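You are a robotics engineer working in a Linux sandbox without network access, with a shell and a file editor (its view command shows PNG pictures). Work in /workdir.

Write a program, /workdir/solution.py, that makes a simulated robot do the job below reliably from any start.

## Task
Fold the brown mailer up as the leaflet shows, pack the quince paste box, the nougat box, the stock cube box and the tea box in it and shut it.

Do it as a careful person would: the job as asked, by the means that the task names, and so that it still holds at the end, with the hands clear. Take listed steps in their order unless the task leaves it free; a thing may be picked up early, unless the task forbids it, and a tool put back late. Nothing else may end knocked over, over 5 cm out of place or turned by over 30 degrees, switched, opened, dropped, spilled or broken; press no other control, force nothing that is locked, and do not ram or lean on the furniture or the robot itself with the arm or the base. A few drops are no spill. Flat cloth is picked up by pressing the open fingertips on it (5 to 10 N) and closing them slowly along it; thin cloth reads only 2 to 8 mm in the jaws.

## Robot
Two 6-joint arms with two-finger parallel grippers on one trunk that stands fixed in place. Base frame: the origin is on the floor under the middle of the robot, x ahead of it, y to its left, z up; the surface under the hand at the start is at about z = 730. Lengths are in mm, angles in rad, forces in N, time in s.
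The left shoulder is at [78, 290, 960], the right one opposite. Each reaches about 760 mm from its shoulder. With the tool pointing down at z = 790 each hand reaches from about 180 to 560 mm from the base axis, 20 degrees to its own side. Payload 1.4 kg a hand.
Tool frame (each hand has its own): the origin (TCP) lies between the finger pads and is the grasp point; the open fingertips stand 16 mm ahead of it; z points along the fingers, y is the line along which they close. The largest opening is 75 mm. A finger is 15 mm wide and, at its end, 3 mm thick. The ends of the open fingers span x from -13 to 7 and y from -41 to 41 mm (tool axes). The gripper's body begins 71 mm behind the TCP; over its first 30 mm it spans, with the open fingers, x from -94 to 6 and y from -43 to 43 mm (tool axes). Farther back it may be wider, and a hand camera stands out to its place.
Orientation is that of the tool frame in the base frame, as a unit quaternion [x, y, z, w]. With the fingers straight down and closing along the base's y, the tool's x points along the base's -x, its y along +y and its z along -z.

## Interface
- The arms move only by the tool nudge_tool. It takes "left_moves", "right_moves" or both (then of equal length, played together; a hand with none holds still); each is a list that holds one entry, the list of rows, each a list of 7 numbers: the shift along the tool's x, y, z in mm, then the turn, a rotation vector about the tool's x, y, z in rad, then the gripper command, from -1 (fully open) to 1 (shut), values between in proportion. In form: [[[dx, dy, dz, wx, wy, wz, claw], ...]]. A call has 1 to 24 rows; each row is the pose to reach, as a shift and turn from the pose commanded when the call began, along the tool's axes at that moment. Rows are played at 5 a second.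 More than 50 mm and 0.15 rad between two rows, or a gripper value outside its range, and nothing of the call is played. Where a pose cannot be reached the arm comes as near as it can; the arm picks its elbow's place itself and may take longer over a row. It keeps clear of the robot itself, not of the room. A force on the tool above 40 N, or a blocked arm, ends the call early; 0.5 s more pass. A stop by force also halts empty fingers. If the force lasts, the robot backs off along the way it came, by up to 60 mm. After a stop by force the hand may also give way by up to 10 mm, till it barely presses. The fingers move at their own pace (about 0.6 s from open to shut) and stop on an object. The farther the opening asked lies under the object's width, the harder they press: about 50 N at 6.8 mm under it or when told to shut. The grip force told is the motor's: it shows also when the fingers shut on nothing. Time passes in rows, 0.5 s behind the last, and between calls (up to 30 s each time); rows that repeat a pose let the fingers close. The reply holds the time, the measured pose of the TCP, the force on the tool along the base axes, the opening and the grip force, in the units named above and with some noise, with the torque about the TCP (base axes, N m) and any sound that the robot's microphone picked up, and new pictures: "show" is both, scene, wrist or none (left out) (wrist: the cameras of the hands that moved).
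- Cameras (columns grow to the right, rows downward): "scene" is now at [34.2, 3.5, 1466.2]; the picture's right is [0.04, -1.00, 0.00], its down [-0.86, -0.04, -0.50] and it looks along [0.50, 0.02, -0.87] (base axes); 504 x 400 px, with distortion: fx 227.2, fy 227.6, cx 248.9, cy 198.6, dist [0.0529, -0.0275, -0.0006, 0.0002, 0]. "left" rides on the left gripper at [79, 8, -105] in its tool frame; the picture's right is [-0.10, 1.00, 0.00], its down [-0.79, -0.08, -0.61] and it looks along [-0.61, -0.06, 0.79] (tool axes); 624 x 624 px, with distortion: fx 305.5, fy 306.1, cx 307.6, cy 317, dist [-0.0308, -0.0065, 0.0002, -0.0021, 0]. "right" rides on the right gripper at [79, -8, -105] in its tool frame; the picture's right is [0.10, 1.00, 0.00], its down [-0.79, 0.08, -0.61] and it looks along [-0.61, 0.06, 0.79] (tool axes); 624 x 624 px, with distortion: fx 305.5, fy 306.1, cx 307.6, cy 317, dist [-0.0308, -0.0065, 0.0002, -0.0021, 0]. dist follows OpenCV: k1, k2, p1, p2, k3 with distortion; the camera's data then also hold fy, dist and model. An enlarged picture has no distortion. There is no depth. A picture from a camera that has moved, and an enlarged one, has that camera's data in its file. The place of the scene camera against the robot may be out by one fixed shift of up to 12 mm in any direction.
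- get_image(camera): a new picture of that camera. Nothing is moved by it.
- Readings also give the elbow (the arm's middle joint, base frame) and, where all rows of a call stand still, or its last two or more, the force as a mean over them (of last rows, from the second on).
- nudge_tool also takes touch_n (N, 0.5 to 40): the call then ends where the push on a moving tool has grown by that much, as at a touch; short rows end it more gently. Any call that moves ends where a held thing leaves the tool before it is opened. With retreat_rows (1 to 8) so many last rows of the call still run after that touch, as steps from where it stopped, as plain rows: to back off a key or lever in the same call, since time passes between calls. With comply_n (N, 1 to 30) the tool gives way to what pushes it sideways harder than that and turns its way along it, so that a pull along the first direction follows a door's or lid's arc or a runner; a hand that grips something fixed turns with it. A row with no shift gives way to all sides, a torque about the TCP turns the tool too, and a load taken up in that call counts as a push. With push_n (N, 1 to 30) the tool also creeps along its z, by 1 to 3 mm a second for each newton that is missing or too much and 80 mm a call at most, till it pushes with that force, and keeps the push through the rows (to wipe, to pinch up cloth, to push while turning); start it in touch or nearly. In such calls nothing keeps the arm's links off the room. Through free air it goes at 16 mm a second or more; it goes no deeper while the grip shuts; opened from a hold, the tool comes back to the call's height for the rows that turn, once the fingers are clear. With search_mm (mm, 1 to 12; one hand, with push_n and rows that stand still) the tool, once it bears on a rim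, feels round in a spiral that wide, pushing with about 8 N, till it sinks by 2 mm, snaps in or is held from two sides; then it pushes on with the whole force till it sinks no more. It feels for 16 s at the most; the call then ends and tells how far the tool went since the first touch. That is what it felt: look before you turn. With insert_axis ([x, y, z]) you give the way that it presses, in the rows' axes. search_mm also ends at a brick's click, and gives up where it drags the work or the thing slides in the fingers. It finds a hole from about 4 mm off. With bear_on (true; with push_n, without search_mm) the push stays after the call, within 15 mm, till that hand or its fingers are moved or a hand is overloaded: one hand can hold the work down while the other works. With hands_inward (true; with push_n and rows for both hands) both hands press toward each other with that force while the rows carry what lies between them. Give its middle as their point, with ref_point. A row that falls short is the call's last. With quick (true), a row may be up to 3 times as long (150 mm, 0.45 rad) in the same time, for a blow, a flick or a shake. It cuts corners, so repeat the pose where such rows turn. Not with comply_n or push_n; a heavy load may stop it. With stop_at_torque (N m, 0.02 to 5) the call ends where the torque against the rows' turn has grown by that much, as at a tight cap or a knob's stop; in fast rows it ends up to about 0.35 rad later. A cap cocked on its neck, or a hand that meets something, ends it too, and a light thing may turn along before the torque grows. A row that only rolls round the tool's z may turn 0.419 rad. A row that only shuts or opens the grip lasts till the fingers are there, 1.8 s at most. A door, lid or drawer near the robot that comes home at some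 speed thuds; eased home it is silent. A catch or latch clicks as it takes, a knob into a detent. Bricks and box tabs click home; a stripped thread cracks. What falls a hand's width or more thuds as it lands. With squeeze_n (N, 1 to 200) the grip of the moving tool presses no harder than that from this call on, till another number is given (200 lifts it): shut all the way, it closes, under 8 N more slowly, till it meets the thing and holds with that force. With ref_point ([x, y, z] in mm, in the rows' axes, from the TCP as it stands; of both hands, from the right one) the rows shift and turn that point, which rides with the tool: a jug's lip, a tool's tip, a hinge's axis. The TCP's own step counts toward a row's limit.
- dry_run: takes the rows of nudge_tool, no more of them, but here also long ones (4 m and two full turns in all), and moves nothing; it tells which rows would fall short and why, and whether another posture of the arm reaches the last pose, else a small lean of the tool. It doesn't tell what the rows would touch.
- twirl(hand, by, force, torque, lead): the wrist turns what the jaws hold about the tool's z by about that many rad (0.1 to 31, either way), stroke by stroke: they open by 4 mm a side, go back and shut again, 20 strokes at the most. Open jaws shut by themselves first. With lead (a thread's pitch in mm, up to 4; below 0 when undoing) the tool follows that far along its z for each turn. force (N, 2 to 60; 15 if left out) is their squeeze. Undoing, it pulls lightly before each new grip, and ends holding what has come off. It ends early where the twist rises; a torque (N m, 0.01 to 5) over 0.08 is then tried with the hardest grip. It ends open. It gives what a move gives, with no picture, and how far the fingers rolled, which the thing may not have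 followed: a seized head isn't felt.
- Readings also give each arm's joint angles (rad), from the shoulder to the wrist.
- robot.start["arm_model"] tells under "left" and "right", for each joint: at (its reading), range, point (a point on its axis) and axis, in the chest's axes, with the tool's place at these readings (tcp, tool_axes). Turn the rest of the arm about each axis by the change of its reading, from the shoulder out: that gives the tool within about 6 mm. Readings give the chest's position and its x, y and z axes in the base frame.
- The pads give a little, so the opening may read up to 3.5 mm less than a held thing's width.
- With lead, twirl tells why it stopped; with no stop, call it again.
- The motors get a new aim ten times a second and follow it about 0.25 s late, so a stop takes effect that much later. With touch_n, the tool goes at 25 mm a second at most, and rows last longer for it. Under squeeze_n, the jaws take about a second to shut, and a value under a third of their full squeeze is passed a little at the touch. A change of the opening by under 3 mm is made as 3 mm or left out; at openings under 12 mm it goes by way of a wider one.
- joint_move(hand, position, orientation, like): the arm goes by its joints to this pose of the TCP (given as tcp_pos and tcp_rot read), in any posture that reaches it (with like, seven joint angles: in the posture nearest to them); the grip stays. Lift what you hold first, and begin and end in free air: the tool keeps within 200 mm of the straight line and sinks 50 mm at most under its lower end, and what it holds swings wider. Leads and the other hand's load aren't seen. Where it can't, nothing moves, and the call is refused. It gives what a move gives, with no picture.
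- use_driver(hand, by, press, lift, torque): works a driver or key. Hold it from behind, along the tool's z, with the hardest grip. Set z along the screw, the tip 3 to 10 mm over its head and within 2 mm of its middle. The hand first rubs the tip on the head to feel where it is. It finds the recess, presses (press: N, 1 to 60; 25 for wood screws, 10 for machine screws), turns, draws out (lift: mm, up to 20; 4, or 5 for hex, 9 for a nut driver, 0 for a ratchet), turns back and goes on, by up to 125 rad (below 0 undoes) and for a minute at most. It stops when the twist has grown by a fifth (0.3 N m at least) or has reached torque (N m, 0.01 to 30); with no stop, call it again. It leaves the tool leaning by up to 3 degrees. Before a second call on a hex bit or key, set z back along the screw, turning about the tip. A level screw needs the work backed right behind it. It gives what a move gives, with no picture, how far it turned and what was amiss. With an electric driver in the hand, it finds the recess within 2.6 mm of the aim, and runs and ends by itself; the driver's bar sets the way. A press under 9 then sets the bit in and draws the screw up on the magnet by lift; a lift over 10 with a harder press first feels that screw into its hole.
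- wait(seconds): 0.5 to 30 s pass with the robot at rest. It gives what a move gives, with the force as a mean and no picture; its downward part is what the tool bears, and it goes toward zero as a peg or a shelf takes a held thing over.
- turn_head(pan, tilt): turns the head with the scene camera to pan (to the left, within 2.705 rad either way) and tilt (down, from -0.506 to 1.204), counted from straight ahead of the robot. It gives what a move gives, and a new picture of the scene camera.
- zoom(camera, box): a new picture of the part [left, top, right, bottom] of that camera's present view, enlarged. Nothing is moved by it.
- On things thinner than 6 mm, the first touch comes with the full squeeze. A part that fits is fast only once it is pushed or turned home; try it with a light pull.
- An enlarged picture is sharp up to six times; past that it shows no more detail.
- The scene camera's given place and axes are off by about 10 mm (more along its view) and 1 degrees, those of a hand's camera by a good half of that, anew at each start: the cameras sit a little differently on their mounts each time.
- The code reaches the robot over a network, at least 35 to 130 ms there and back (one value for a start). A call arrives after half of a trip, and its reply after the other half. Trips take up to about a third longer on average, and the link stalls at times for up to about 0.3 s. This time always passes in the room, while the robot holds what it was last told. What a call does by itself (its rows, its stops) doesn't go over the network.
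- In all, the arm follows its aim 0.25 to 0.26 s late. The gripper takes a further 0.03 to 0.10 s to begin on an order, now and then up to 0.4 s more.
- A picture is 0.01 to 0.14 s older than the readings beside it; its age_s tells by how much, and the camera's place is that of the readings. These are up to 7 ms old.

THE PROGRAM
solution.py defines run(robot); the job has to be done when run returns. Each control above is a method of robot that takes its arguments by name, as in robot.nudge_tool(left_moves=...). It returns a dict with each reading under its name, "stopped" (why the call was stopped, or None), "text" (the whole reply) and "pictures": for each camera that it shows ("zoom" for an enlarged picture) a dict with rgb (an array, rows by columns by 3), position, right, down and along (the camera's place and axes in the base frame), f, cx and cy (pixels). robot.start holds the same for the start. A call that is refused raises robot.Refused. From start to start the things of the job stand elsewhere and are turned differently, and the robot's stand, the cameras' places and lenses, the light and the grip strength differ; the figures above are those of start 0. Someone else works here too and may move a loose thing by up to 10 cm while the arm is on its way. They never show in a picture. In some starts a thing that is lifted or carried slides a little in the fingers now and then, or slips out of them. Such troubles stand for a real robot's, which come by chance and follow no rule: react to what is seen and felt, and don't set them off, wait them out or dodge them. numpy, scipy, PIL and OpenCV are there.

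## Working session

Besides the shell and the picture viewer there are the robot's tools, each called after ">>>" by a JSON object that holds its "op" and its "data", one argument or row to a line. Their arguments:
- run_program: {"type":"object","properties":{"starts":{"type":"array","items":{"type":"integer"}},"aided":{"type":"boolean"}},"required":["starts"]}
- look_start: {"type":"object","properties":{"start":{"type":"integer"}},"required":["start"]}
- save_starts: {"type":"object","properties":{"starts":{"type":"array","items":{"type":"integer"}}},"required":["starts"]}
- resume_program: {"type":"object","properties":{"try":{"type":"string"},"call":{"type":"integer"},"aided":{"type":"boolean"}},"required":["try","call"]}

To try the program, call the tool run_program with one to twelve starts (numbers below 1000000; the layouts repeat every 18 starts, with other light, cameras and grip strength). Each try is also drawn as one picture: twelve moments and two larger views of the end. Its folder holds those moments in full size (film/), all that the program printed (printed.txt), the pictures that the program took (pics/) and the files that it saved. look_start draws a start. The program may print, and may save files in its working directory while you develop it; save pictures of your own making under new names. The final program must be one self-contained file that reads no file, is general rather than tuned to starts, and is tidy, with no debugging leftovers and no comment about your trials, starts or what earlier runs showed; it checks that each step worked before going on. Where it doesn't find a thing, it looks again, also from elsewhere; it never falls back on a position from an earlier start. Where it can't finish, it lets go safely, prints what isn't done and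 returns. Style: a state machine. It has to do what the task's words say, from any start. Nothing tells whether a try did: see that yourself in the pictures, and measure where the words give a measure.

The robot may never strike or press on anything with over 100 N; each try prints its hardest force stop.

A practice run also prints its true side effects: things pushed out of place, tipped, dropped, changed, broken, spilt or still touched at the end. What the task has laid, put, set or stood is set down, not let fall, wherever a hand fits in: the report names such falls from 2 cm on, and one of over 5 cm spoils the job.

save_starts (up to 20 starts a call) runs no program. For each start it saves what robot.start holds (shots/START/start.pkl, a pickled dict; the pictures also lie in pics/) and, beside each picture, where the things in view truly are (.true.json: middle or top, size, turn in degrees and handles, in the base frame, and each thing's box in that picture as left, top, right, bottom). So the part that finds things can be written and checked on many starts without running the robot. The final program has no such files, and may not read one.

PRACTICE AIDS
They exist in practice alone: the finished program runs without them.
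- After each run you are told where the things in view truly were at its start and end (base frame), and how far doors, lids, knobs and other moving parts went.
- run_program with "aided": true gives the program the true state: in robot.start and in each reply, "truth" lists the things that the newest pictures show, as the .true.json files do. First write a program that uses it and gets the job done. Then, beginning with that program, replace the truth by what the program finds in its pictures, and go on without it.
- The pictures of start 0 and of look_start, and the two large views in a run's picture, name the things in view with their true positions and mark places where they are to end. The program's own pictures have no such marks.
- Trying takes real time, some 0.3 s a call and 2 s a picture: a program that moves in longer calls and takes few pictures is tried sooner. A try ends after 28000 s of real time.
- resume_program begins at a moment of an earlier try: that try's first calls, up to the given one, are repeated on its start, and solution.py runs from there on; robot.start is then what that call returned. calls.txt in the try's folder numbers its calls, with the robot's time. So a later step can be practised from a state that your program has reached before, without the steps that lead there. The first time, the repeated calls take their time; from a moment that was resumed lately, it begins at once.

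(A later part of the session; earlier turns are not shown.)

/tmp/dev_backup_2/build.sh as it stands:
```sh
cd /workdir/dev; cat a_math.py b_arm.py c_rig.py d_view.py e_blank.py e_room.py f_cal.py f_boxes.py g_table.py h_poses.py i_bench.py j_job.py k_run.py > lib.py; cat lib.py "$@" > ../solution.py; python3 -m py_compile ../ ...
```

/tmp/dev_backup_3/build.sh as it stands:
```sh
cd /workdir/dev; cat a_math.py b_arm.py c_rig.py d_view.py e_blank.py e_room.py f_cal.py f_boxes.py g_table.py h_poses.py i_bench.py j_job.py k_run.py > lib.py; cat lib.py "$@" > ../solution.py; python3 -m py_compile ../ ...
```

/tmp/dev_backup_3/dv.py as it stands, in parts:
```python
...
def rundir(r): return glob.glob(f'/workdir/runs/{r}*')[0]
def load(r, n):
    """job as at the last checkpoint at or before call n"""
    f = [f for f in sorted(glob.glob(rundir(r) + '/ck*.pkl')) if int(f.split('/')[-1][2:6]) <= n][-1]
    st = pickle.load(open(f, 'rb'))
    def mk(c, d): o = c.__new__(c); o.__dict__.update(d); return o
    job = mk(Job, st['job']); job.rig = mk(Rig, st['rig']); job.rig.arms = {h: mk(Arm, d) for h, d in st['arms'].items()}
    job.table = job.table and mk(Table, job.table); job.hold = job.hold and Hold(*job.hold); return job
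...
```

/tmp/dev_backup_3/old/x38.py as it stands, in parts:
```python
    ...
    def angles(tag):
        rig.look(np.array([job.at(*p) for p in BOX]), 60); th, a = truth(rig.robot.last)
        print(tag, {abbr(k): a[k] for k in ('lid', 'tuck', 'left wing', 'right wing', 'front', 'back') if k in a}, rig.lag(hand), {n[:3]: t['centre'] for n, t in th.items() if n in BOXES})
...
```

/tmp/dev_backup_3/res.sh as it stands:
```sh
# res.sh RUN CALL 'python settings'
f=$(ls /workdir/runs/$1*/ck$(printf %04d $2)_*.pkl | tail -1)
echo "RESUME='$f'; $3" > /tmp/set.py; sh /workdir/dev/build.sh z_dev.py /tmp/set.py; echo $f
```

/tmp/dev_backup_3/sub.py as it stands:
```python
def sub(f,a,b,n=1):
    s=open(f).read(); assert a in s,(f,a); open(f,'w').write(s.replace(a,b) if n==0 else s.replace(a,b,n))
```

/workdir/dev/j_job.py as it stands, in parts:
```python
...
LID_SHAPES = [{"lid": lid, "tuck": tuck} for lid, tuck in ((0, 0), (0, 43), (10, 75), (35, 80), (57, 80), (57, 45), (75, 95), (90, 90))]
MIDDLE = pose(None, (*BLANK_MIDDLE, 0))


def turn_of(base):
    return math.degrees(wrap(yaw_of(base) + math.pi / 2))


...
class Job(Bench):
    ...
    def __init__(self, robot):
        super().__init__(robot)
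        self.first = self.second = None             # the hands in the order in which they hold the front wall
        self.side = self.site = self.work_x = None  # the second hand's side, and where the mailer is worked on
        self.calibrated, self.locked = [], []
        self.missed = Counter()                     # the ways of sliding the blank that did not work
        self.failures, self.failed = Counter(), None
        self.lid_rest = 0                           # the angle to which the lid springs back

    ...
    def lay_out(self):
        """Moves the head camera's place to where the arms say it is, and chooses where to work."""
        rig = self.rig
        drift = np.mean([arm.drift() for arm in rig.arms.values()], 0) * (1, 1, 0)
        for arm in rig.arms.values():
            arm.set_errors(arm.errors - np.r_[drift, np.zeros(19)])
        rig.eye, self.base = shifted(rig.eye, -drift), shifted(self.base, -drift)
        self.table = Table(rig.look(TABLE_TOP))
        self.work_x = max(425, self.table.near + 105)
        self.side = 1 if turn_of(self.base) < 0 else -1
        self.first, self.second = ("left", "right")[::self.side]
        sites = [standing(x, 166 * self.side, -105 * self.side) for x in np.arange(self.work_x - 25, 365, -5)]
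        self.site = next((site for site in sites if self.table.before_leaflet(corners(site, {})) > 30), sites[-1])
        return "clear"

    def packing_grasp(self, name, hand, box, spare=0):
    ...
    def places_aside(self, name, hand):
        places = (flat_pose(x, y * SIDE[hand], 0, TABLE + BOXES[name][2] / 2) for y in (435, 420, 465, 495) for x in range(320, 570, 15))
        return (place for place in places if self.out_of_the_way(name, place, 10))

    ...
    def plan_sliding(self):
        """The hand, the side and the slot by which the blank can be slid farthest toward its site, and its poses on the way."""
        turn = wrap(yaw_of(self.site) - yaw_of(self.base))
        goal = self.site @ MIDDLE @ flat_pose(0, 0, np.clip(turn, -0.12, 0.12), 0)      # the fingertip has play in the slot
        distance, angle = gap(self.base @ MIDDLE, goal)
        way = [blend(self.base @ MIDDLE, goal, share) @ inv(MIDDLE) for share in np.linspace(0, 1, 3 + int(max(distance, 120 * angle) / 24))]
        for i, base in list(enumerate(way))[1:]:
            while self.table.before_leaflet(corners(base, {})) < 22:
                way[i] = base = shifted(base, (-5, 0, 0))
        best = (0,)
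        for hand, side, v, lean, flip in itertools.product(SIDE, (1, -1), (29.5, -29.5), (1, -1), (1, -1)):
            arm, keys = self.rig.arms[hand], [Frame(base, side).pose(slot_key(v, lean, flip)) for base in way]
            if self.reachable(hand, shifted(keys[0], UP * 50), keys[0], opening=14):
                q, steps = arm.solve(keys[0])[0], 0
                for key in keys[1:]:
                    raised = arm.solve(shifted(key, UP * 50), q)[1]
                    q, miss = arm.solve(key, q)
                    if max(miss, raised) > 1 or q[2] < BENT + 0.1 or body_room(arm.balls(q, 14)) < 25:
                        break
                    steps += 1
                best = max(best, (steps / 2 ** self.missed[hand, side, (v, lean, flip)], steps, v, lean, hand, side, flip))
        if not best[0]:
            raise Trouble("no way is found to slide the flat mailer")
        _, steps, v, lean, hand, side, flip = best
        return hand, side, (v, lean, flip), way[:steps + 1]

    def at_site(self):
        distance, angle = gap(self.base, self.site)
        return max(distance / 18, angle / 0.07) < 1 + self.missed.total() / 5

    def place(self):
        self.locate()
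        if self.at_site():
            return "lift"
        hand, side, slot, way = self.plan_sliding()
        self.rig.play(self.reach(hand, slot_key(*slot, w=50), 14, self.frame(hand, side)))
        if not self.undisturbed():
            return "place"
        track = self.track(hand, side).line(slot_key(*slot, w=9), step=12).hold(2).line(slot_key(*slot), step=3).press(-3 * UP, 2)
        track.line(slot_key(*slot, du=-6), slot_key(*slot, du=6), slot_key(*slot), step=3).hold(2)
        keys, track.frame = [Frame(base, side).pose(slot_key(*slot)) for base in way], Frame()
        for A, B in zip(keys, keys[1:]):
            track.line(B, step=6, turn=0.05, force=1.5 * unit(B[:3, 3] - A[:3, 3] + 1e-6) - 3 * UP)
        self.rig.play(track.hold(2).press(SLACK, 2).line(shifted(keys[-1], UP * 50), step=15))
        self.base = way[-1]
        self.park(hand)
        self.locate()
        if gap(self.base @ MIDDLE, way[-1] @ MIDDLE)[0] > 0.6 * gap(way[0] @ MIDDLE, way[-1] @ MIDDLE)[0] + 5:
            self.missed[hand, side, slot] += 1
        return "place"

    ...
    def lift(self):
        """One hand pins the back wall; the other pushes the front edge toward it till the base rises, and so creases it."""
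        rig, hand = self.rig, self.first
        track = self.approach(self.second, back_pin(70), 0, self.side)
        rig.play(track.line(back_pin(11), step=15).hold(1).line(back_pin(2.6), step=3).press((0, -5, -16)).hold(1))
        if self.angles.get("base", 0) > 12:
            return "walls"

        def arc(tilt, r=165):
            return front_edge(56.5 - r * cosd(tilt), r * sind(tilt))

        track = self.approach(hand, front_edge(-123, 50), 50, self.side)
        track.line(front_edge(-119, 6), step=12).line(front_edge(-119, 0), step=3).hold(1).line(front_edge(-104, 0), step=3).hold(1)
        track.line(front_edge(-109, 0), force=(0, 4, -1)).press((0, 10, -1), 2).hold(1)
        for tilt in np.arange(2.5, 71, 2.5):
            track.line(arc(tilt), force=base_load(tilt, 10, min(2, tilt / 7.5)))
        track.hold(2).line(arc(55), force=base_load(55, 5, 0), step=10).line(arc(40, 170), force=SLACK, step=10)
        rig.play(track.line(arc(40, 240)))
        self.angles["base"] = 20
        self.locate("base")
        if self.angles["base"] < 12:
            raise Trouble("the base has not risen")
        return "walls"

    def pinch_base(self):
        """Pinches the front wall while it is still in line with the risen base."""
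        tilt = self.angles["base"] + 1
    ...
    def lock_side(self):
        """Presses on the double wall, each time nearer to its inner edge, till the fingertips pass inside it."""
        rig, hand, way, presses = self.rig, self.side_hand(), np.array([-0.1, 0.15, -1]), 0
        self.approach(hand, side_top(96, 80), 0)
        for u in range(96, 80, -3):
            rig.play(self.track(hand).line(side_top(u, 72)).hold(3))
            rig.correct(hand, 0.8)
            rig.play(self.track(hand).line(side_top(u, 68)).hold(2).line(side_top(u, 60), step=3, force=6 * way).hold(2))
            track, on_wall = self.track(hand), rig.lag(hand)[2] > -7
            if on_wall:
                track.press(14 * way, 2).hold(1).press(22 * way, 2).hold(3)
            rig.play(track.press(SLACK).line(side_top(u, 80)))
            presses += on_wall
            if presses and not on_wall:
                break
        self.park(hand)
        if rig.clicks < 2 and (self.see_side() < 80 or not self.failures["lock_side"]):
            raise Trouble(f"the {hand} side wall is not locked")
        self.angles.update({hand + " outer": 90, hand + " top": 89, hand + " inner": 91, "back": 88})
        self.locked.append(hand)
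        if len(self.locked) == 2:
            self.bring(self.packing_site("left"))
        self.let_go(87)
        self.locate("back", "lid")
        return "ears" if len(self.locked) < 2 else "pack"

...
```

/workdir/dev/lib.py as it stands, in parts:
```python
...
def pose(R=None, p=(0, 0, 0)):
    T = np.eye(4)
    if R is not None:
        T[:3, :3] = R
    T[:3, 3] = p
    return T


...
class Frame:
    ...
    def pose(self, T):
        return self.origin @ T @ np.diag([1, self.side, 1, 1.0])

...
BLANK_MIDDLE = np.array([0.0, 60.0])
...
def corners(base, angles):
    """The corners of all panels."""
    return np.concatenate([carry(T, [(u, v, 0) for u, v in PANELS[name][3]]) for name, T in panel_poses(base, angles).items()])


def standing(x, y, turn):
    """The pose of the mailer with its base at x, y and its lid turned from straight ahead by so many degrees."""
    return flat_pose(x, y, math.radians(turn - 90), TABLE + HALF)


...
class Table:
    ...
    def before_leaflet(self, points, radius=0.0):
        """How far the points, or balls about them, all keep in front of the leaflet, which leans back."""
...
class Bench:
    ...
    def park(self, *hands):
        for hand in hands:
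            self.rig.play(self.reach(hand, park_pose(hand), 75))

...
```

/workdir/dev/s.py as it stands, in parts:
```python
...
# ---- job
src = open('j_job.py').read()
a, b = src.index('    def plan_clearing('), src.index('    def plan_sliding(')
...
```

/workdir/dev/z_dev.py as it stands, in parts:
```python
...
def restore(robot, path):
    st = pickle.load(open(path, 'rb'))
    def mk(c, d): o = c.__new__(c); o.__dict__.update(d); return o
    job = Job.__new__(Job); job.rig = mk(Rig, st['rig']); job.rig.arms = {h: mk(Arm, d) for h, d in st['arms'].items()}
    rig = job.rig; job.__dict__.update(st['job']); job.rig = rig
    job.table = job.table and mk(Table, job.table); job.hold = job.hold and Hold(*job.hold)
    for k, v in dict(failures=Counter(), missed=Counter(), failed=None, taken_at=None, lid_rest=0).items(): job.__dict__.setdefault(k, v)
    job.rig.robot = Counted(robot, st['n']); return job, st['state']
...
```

```bash
cd /workdir/dev; cat > /tmp/e.py <<'EOF'
from sub import sub
sub('j_job.py', """        self.side = 1 if turn_of(self.base) < 0 else -1
        self.first, self.second = ("left", "right")[::self.side]
        sites = [standing(x, 166 * self.side, -105 * self.side) for x in np.arange(self.work_x - 25, 365, -5)]
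        self.site = next((site for site in sites if self.table.before_leaflet(corners(site, {})) > 30), sites[-1])
        return "clear"
""", """        nearer = 1 if turn_of(self.base) < 0 else -1
        self.side = max((nearer, -nearer), key=lambda side: min(self.site_at(side)[0, 3], ROOMY))
        self.first, self.second = ("left", "right")[::self.side]
        self.site = self.site_at(self.side)
        return "clear"

    def site_at(self, side):
        \"\"\"Where on this side the flat mailer can lie for its first creases, clear of the leaflet.\"\"\"
        sites = [standing(x, 166 * side, -105 * side) for x in np.arange(self.work_x - 25, 365, -3)]
        return next((site for site in sites if self.table.before_leaflet(corners(site, {})) > 20), sites[-1])
""")
sub('j_job.py', """MIDDLE = pose(None, (*BLANK_MIDDLE, 0))
""", """MIDDLE = pose(None, (*BLANK_MIDDLE, 0))
ROOMY = 390                                         # at a nearer site, a side wall swings up against the robot's plate
""")
sub('j_job.py', "for y in (435, 420, 465, 495) for x in range(320, 570, 15))", "for y in (435, 420, 465, 495, 525) for x in range(320, 610, 15))")
sub('j_job.py', "while self.table.before_leaflet(corners(base, {})) < 22:", "while self.table.before_leaflet(corners(base, {})) < 15:")
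sub('j_job.py', """        return max(distance / 18, angle / 0.07) < 1 + self.missed.total() / 5
""", """        too_near = min(self.site[0, 3], ROOMY) - self.base[0, 3]
        return max(distance / 18, angle / 0.07, too_near / 7) < max(1, 0.25 + self.slides / 4)
""")
sub('j_job.py', """        self.missed = Counter()                     # the ways of sliding the blank that did not work
""", """        self.slides, self.missed = 0, Counter()     # how often the blank was slid, and the ways that did not work
""")
sub('j_job.py', """        self.base = way[-1]
        self.park(hand)
""", """        self.base, self.slides = way[-1], self.slides + 1
        self.park(hand)
""")
sub('j_job.py', """        if self.angles["base"] < 12:
            self.angles = {}
            return "clear"
        self.angles["back"] = 0
        if not self.at_site():
""", """        if self.angles["base"] < 3:
            self.angles = {}
            return "clear"
        self.angles["back"] = 0
        if self.angles["base"] > 12 and not self.at_site():
""")
sub('j_job.py', "        for u in range(96, 80, -3):\n", "        for u in (96, 93, 90, 87, 84, 105, 102, 99):\n")
sub('z_dev.py', "taken_at=None, lid_rest=0)", "taken_at=None, lid_rest=0, slides=0)")
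EOF
PYTHONPATH=. python3 /tmp/e.py; sh res.sh 135_start35 126 "WATCH=('lift',); FINE={'lift':4}; STOP='recover'"; cat > t.py <<'EOF'
from dv import *
for d in ('135_start35', '100_start1', '108_start39', '103_start7', '108_start44', '135_start27', '108_start42'):
    f = sorted(glob.glob(rundir(d) + '/ck*_clear.pkl'))[0]; job = load(d, int(f.split('/')[-1][2:6]))
    print(d, round(turn_of(job.base)), [job.site_at(s)[:2, 3] for s in (1, -1)])
EOF
python3 t.py
```

```text
/workdir/runs/135_start35/ck0126_lift.pkl
135_start35 10 [array([391., 166.]), array([ 367., -166.])]
100_start1 35 [array([400., 166.]), array([ 397., -166.])]
108_start39 -30 [array([400., 166.]), array([ 400., -166.])]
103_start7 10 [array([400., 166.]), array([ 400., -166.])]
108_start44 -111 [array([400., 166.]), array([ 385., -166.])]
135_start27 -159 [array([400., 166.]), array([ 400., -166.])]
108_start42 31 [array([400., 166.]), array([ 400., -166.])]
```

>>> {"op": "resume_program", "data": {
  "try": "135_start35",
  "call": 126,
  "aided": true
}}

```text
start 35: the program ran to its end; ended at 254 s after 57 calls; force stops 0; side effects: ob box back is still touched; picture: runs/136_start35/film.png
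truly, at the start (base frame, mm): brown mailer middle [317.0, 74.0, 731.0], turned -79.0 degrees; quince paste box middle [451.0, 347.0, 739.0], turned -64.0 degrees; brown mailer inside top [321.0, 75.0, 733.0], turned -79.0 degrees; nougat box middle [286.0, -312.0, 739.0], turned 72.0 degrees; stock cube box middle [260.0, 424.0, 739.0], turned 1.0 degrees; tea box middle [490.0, -204.0, 739.0], turned -142.0 degrees; brown mailer left back ear middle [377.0, 207.0, 731.0], turned to 0.0 degrees (shut 90.0, open 0.0); brown mailer left outer wall middle [294.0, 199.0, 731.0], turned to -0.0 degrees (shut 90.0, open 0.0); brown mailer left wall top middle [288.0, 230.0, 731.0], turned to 0.0 degrees (shut 90.0, open 0.0); brown mailer left inner wall middle [282.0, 261.0, 731.0], turned to 0.0 degrees (shut 90.0, open 0.0); brown mailer left lid wing middle [464.0, 212.0, 731.0], turned to 0.0 degrees (shut 90.0, open 0.0); brown mailer back wall middle [401.0, 90.0, 731.0], turned to -0.0 degrees (shut 90.0, open 0.0); brown mailer left front ear middle [213.0, 176.0, 731.0], turned to -0.0 degrees (shut 90.0, open 0.0); brown mailer lid middle [483.0, 106.0, 731.0], turned to -0.0 degrees (shut 90.0, open 0.0); brown mailer front wall middle [234.0, 58.0, 731.0], turned to 0.0 degrees (shut 90.0, open 0.0); brown mailer tuck flap middle [561.0, 120.0, 731.0], turned to -0.0 degrees (shut 90.0, open 0.0)
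truly, at the end (base frame, mm): brown mailer middle [351.0, -152.0, 742.0], turned 14.0 degrees; quince paste box middle [397.0, 440.0, 739.0], turned -178.0 degrees; brown mailer inside top [350.0, -148.0, 742.0], turned 14.0 degrees; nougat box middle [479.0, -428.0, 739.0], turned 1.0 degrees; stock cube box middle [518.0, 441.0, 739.0], turned 1.0 degrees; tea box middle [349.0, -434.0, 739.0], turned -179.0 degrees; brown mailer back wall middle [330.0, -70.0, 731.0], turned to 10.4 degrees (shut 90.0, open 0.0); brown mailer lid middle [310.0, 10.0, 732.0], turned to 0.2 degrees (shut 90.0, open 0.0); brown mailer left back ear middle [215.0, -102.0, 732.0], turned to 0.1 degrees (shut 90.0, open 0.0); brown mailer left lid wing middle [205.0, -16.0, 732.0], turned to 0.1 degrees (shut 90.0, open 0.0); brown mailer left outer wall middle [229.0, -184.0, 743.0], turned to 1.7 degrees (shut 90.0, open 0.0); brown mailer right back ear middle [447.0, -42.0, 732.0], turned to 0.1 degrees (shut 90.0, open 0.0); brown mailer front wall middle [372.0, -233.0, 756.0], turned to -1.1 degrees (shut 90.0, open 0.0); brown mailer left wall top middle [198.0, -191.0, 744.0], turned to 1.1 degrees (shut 90.0, open 0.0); brown mailer right lid wing middle [414.0, 38.0, 732.0], turned to 0.1 degrees (shut 90.0, open 0.0); brown mailer tuck flap middle [290.0, 88.0, 732.0], turned to -0.0 degrees (shut 90.0, open 0.0)
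truly, parts that move: brown mailer left back ear turns from 90 (shut) to 0 (open) degrees: 0 at the start, 0 to 0.1 on the way, 0.1 at the end; brown mailer left outer wall turns from 90 (shut) to 0 (open) degrees: -0 at the start, -0 to 2.7 on the way, 1.7 at the end; brown mailer left wall top turns from 90 (shut) to 0 (open) degrees: 0 at the start, -11.9 to 1.1 on the way, 1.1 at the end; brown mailer left inner wall turns from 90 (shut) to 0 (open) degrees: 0 at the start, 0 to 0 on the way, -0 at the end; brown mailer left lid wing turns from 90 (shut) to 0 (open) degrees: 0 at the start, 0 to 0.1 on the way, 0.1 at the end; brown mailer back wall turns from 90 (shut) to 0 (open) degrees: -0 at the start, -0 to 45 on the way, 10.4 at the end; brown mailer left front ear turns from 90 (shut) to 0 (open) degrees: -0 at the start, -0 to 0.1 on the way, 0.1 at the end; brown mailer lid turns from 90 (shut) to 0 (open) degrees: -0 at the start, -0 to 0.3 on the way, 0.2 at the end
!! 181 lift the base has not risen lift:1682
lift: the base has not risen
```

```bash
cd /workdir/dev; cut -c1-160 ../runs/136_start35/log.txt | sed -n 12,60p | sed 's/l:0 w=0.0\/4[0-9] //'; sed -n 8,41p e_blank.py
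```

```text
[137]   locate [ 358.1 -156.4] turn 103.4 d=0.1 share=0.99  | true [351.0, -153.0, 732.0] 14.0 0 
[138]   lift l:4 w=0.0/42 lag=[-3  0  0] F=[-1  2  1]
[139]   watch [351.0, -153.0, 732.0] 14.0 0 
[140]   lift l:4 w=0.0/42 lag=[-1 -1  0] F=[-1  1  2]
[141]   watch [351.0, -153.0, 731.0] 14.0 0 
[142]   lift l:4 w=0.0/41 lag=[-2  2 -4] F=[-1  3 16]
[143]   watch [351.0, -153.0, 731.0] 14.0 0 
[144]   approach lag=[-2  2 -4] F=[-1  3 15] r:4 w=50.0/0 lag=[1 2 2] F=[ 0 -1  2]
[145]   watch [351.0, -153.0, 731.0] 14.0 0 
[146]   approach lag=[-2  2 -4] F=[-1  3 16] r:4 w=50.0/0 lag=[ 0 -2  2] F=[-3  1  1]
[147]   watch [351.0, -153.0, 731.0] 14.0 0 
[148]   locate [ 358.2 -156.5] turn 103.5 d=0.2 share=0.99  | true [351.0, -153.0, 731.0] 14.0 0 
[149]   lift lag=[-2  2 -4] F=[-2  3 18] r:4 w=50.0/0 lag=[0 1 1] F=[ 0 -1  0]
[150]   watch [351.0, -153.0, 731.0] 14.0 0 
[151]   lift lag=[-2  2 -4] F=[ 0  4 15] r:4 w=50.0/0 lag=[-1  0  0] F=[-1  0  2]
[152]   watch [351.0, -153.0, 731.0] 14.0 0 
[153]   lift lag=[-2  2 -4] F=[-1  4 16] r:4 w=50.0/1 lag=[ 0 -4  0] F=[ 1 -2  1]
[154]   watch [351.0, -153.0, 731.0] 14.0 0 
[155]   lift lag=[-2  2 -4] F=[ 0  3 16] r:4 w=50.4/3 lag=[-2  1  0] F=[-2 -5  4]
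[156]   watch [351.0, -153.0, 732.0] 14.0 0 
[157]   lift lag=[-2  2 -4] F=[ 0  4 18] r:4 w=50.8/4 lag=[-2  1  1] F=[ 1 -9 -1]
[158]   watch [351.0, -152.0, 736.0] 14.0 4 back=4
[159]   lift lag=[-2  2 -4] F=[-1  4 16] r:4 w=50.8/4 lag=[-2  0  0] F=[ 0 -9 -1]
[160]   watch [351.0, -151.0, 744.0] 14.0 13 back=12 front=5 Louter=2
[161]   lift lag=[-2  2 -4] F=[-2  5 18] r:4 w=50.8/4 lag=[-1 -1 -1] F=[  0 -11   1]
[162]   watch [350.0, -149.0, 752.0] 14.0 21 back=21 front=7 Louter=2
[163]   lift lag=[-2  2 -4] F=[ 0  4 16] r:4 w=50.4/3 lag=[-1 -2 -1] F=[-2 -8  1]
[164]   watch [349.0, -144.0, 761.0] 14.0 31 back=31 front=7 Louter=3
[165]   lift lag=[-2  2 -4] F=[-1  5 16] r:4 w=50.8/4 lag=[ 0 -5 -4] F=[ 0 -9  3]
[166]   watch [348.0, -140.0, 767.0] 14.0 39 back=38 front=9 Ltop=-4
[167]   lift lag=[-2  2 -4] F=[ 0  5 18] r:4 w=50.8/3 lag=[ 0 -9 -6] F=[-1 -8  4]
[168]   watch [347.0, -136.0, 772.0] 14.0 45 back=45 front=14 Ltop=-12
[169]   lift lag=[-1  1 -4] F=[ 0  4 16] r:4 w=50.0/0 lag=[ 3 15 -9] F=[-1  1  0]
[170]   watch [351.0, -152.0, 742.0] 14.0 10 back=10 Louter=2
[171]   lift lag=[-1  1 -4] F=[ 0  4 15] r:4 w=50.0/0 lag=[ 5 15 -8] F=[-2 -1 -1]
[172]   watch [351.0, -152.0, 742.0] 14.0 10 back=10 Louter=2
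[173]   lift lag=[-1  1 -4] F=[-1  4 16] r:4 w=50.0/0 lag=[ 3  9 -6] F=[2 0 0]
[174]   watch [351.0, -152.0, 742.0] 14.0 10 back=10 Louter=2
[175]   lift lag=[-2  1 -4] F=[ 0  4 16] r:4 w=50.0/0 lag=[-1  3 -2] F=[-1  0  1]
[176]   watch [351.0, -152.0, 742.0] 14.0 10 back=10 Louter=2
[177]   lift lag=[-2  1 -4] F=[ 0  5 16] r:4 w=50.0/0 lag=[ 0 -1  1] F=[ 0  0 -1]
[178]   watch [351.0, -152.0, 742.0] 14.0 10 back=10 Louter=2
[179]   lift lag=[-1  1 -4] F=[ 0  3 16] r:1 w=50.0/0 lag=[ 1 -1  2] F=[-2  0 -1]
[180]   watch [351.0, -152.0, 742.0] 14.0 10 back=10 Louter=2
[181]   locate [ 358.5 -156.5] turn 103.6 d=0.5 share=0.80 base=10 | true [351.0, -152.0, 742.0] 14.0 10 back=10 Louter=2
!! lift Trouble('the base has not risen') lift:1682
[182] FAIL [351.0, -152.0, 742.0] 14.0 10 back=10 Louter=2
== recover call 182 t=254 cpu=2
[183] END [351.0, -152.0, 742.0] 14.0 10 back=10 Louter=2
    return [(a * u, b * v) for a, b in points]


def make_panels():
    """name: (parent, point on the crease, crease axis, outline), with u to the right and v toward the lid.

    The crease between base and back wall stays on the table, and the angles of both are counted from the table."""
    ear = [(95, 59.5), (143.5, 59.5), (147.2, 63.2), (147.2, 95.2), (122.3, 109.3), (95, 110.8)]
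    wing = [(87.5, 116.5), (95.5, 117.8), (103.3, 121.5), (109.8, 126.8), (119.5, 137.4), (127.5, 149),
            (135.2, 163.6), (135.2, 200.5), (87.5, 216.8)]
    tuck = [(82.5, 223.3), (82.5, 253), (81.2, 260.5), (75.2, 269), (68.4, 273), (60, 274.6)]
    front = [(95, -56.5), (95, -112.9), (10.8, -112.9), (8.8, -106.8), (4, -102.5)]
    outer = [(98.2, 56.5), (104, 57.9), (155.4, 57.9)]
    top = [(155.4, 53.6), (162.2, 53.6)]
    inner = [(162.2, 53.6), (217, 50.6), (217, 40.3), (219.9, 38), (219.9, 20.5), (217, 18.3)]
    panels = {
        "base": (None, (0, 56.5), (-1, 0), [(-98.2, -56.5), (98.2, -56.5), (98.2, 56.5), (-98.2, 56.5)]),
        "front": ("base", (0, -56.5), (-1, 0), front + mirror(front, -1)[::-1]),
        "back": (None, (0, 56.5), (1, 0), [(-95, 56.5), (95, 56.5), (95, 113.8), (-95, 113.8)]),
        "lid": ("back", (0, 113.8), (1, 0), [(-87.5, 113.8), (87.5, 113.8), (87.5, 223.3), (-87.5, 223.3)]),
        "tuck": ("lid", (0, 223.3), (1, 0), tuck + mirror(tuck, -1)[::-1])}
    for hand, side in SIDE.items():
        s = -side
        panels[hand + " front ear"] = ("front", (95 * s, 0), (0, -s), mirror(ear, s, -1))
        panels[hand + " back ear"] = ("back", (95 * s, 0), (0, -s), mirror(ear, s))
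        panels[hand + " wing"] = ("lid", (87.1 * s, 0), (0, -s), mirror(wing, s))
        parent = "base"
        for name, half in ((" outer", outer), (" top", top), (" inner", inner)):
            panels[hand + name] = (parent, (half[0][0] * s, 0), (0, -s), mirror(half, s) + mirror(half, s, -1)[::-1])
            parent = hand + name
    return panels


PANELS = make_panels()
```

```bash
cd /workdir/dev; echo "WATCH=()" > /tmp/set.py; sh build.sh z_dev.py /tmp/set.py
```

```text
(no output)
```

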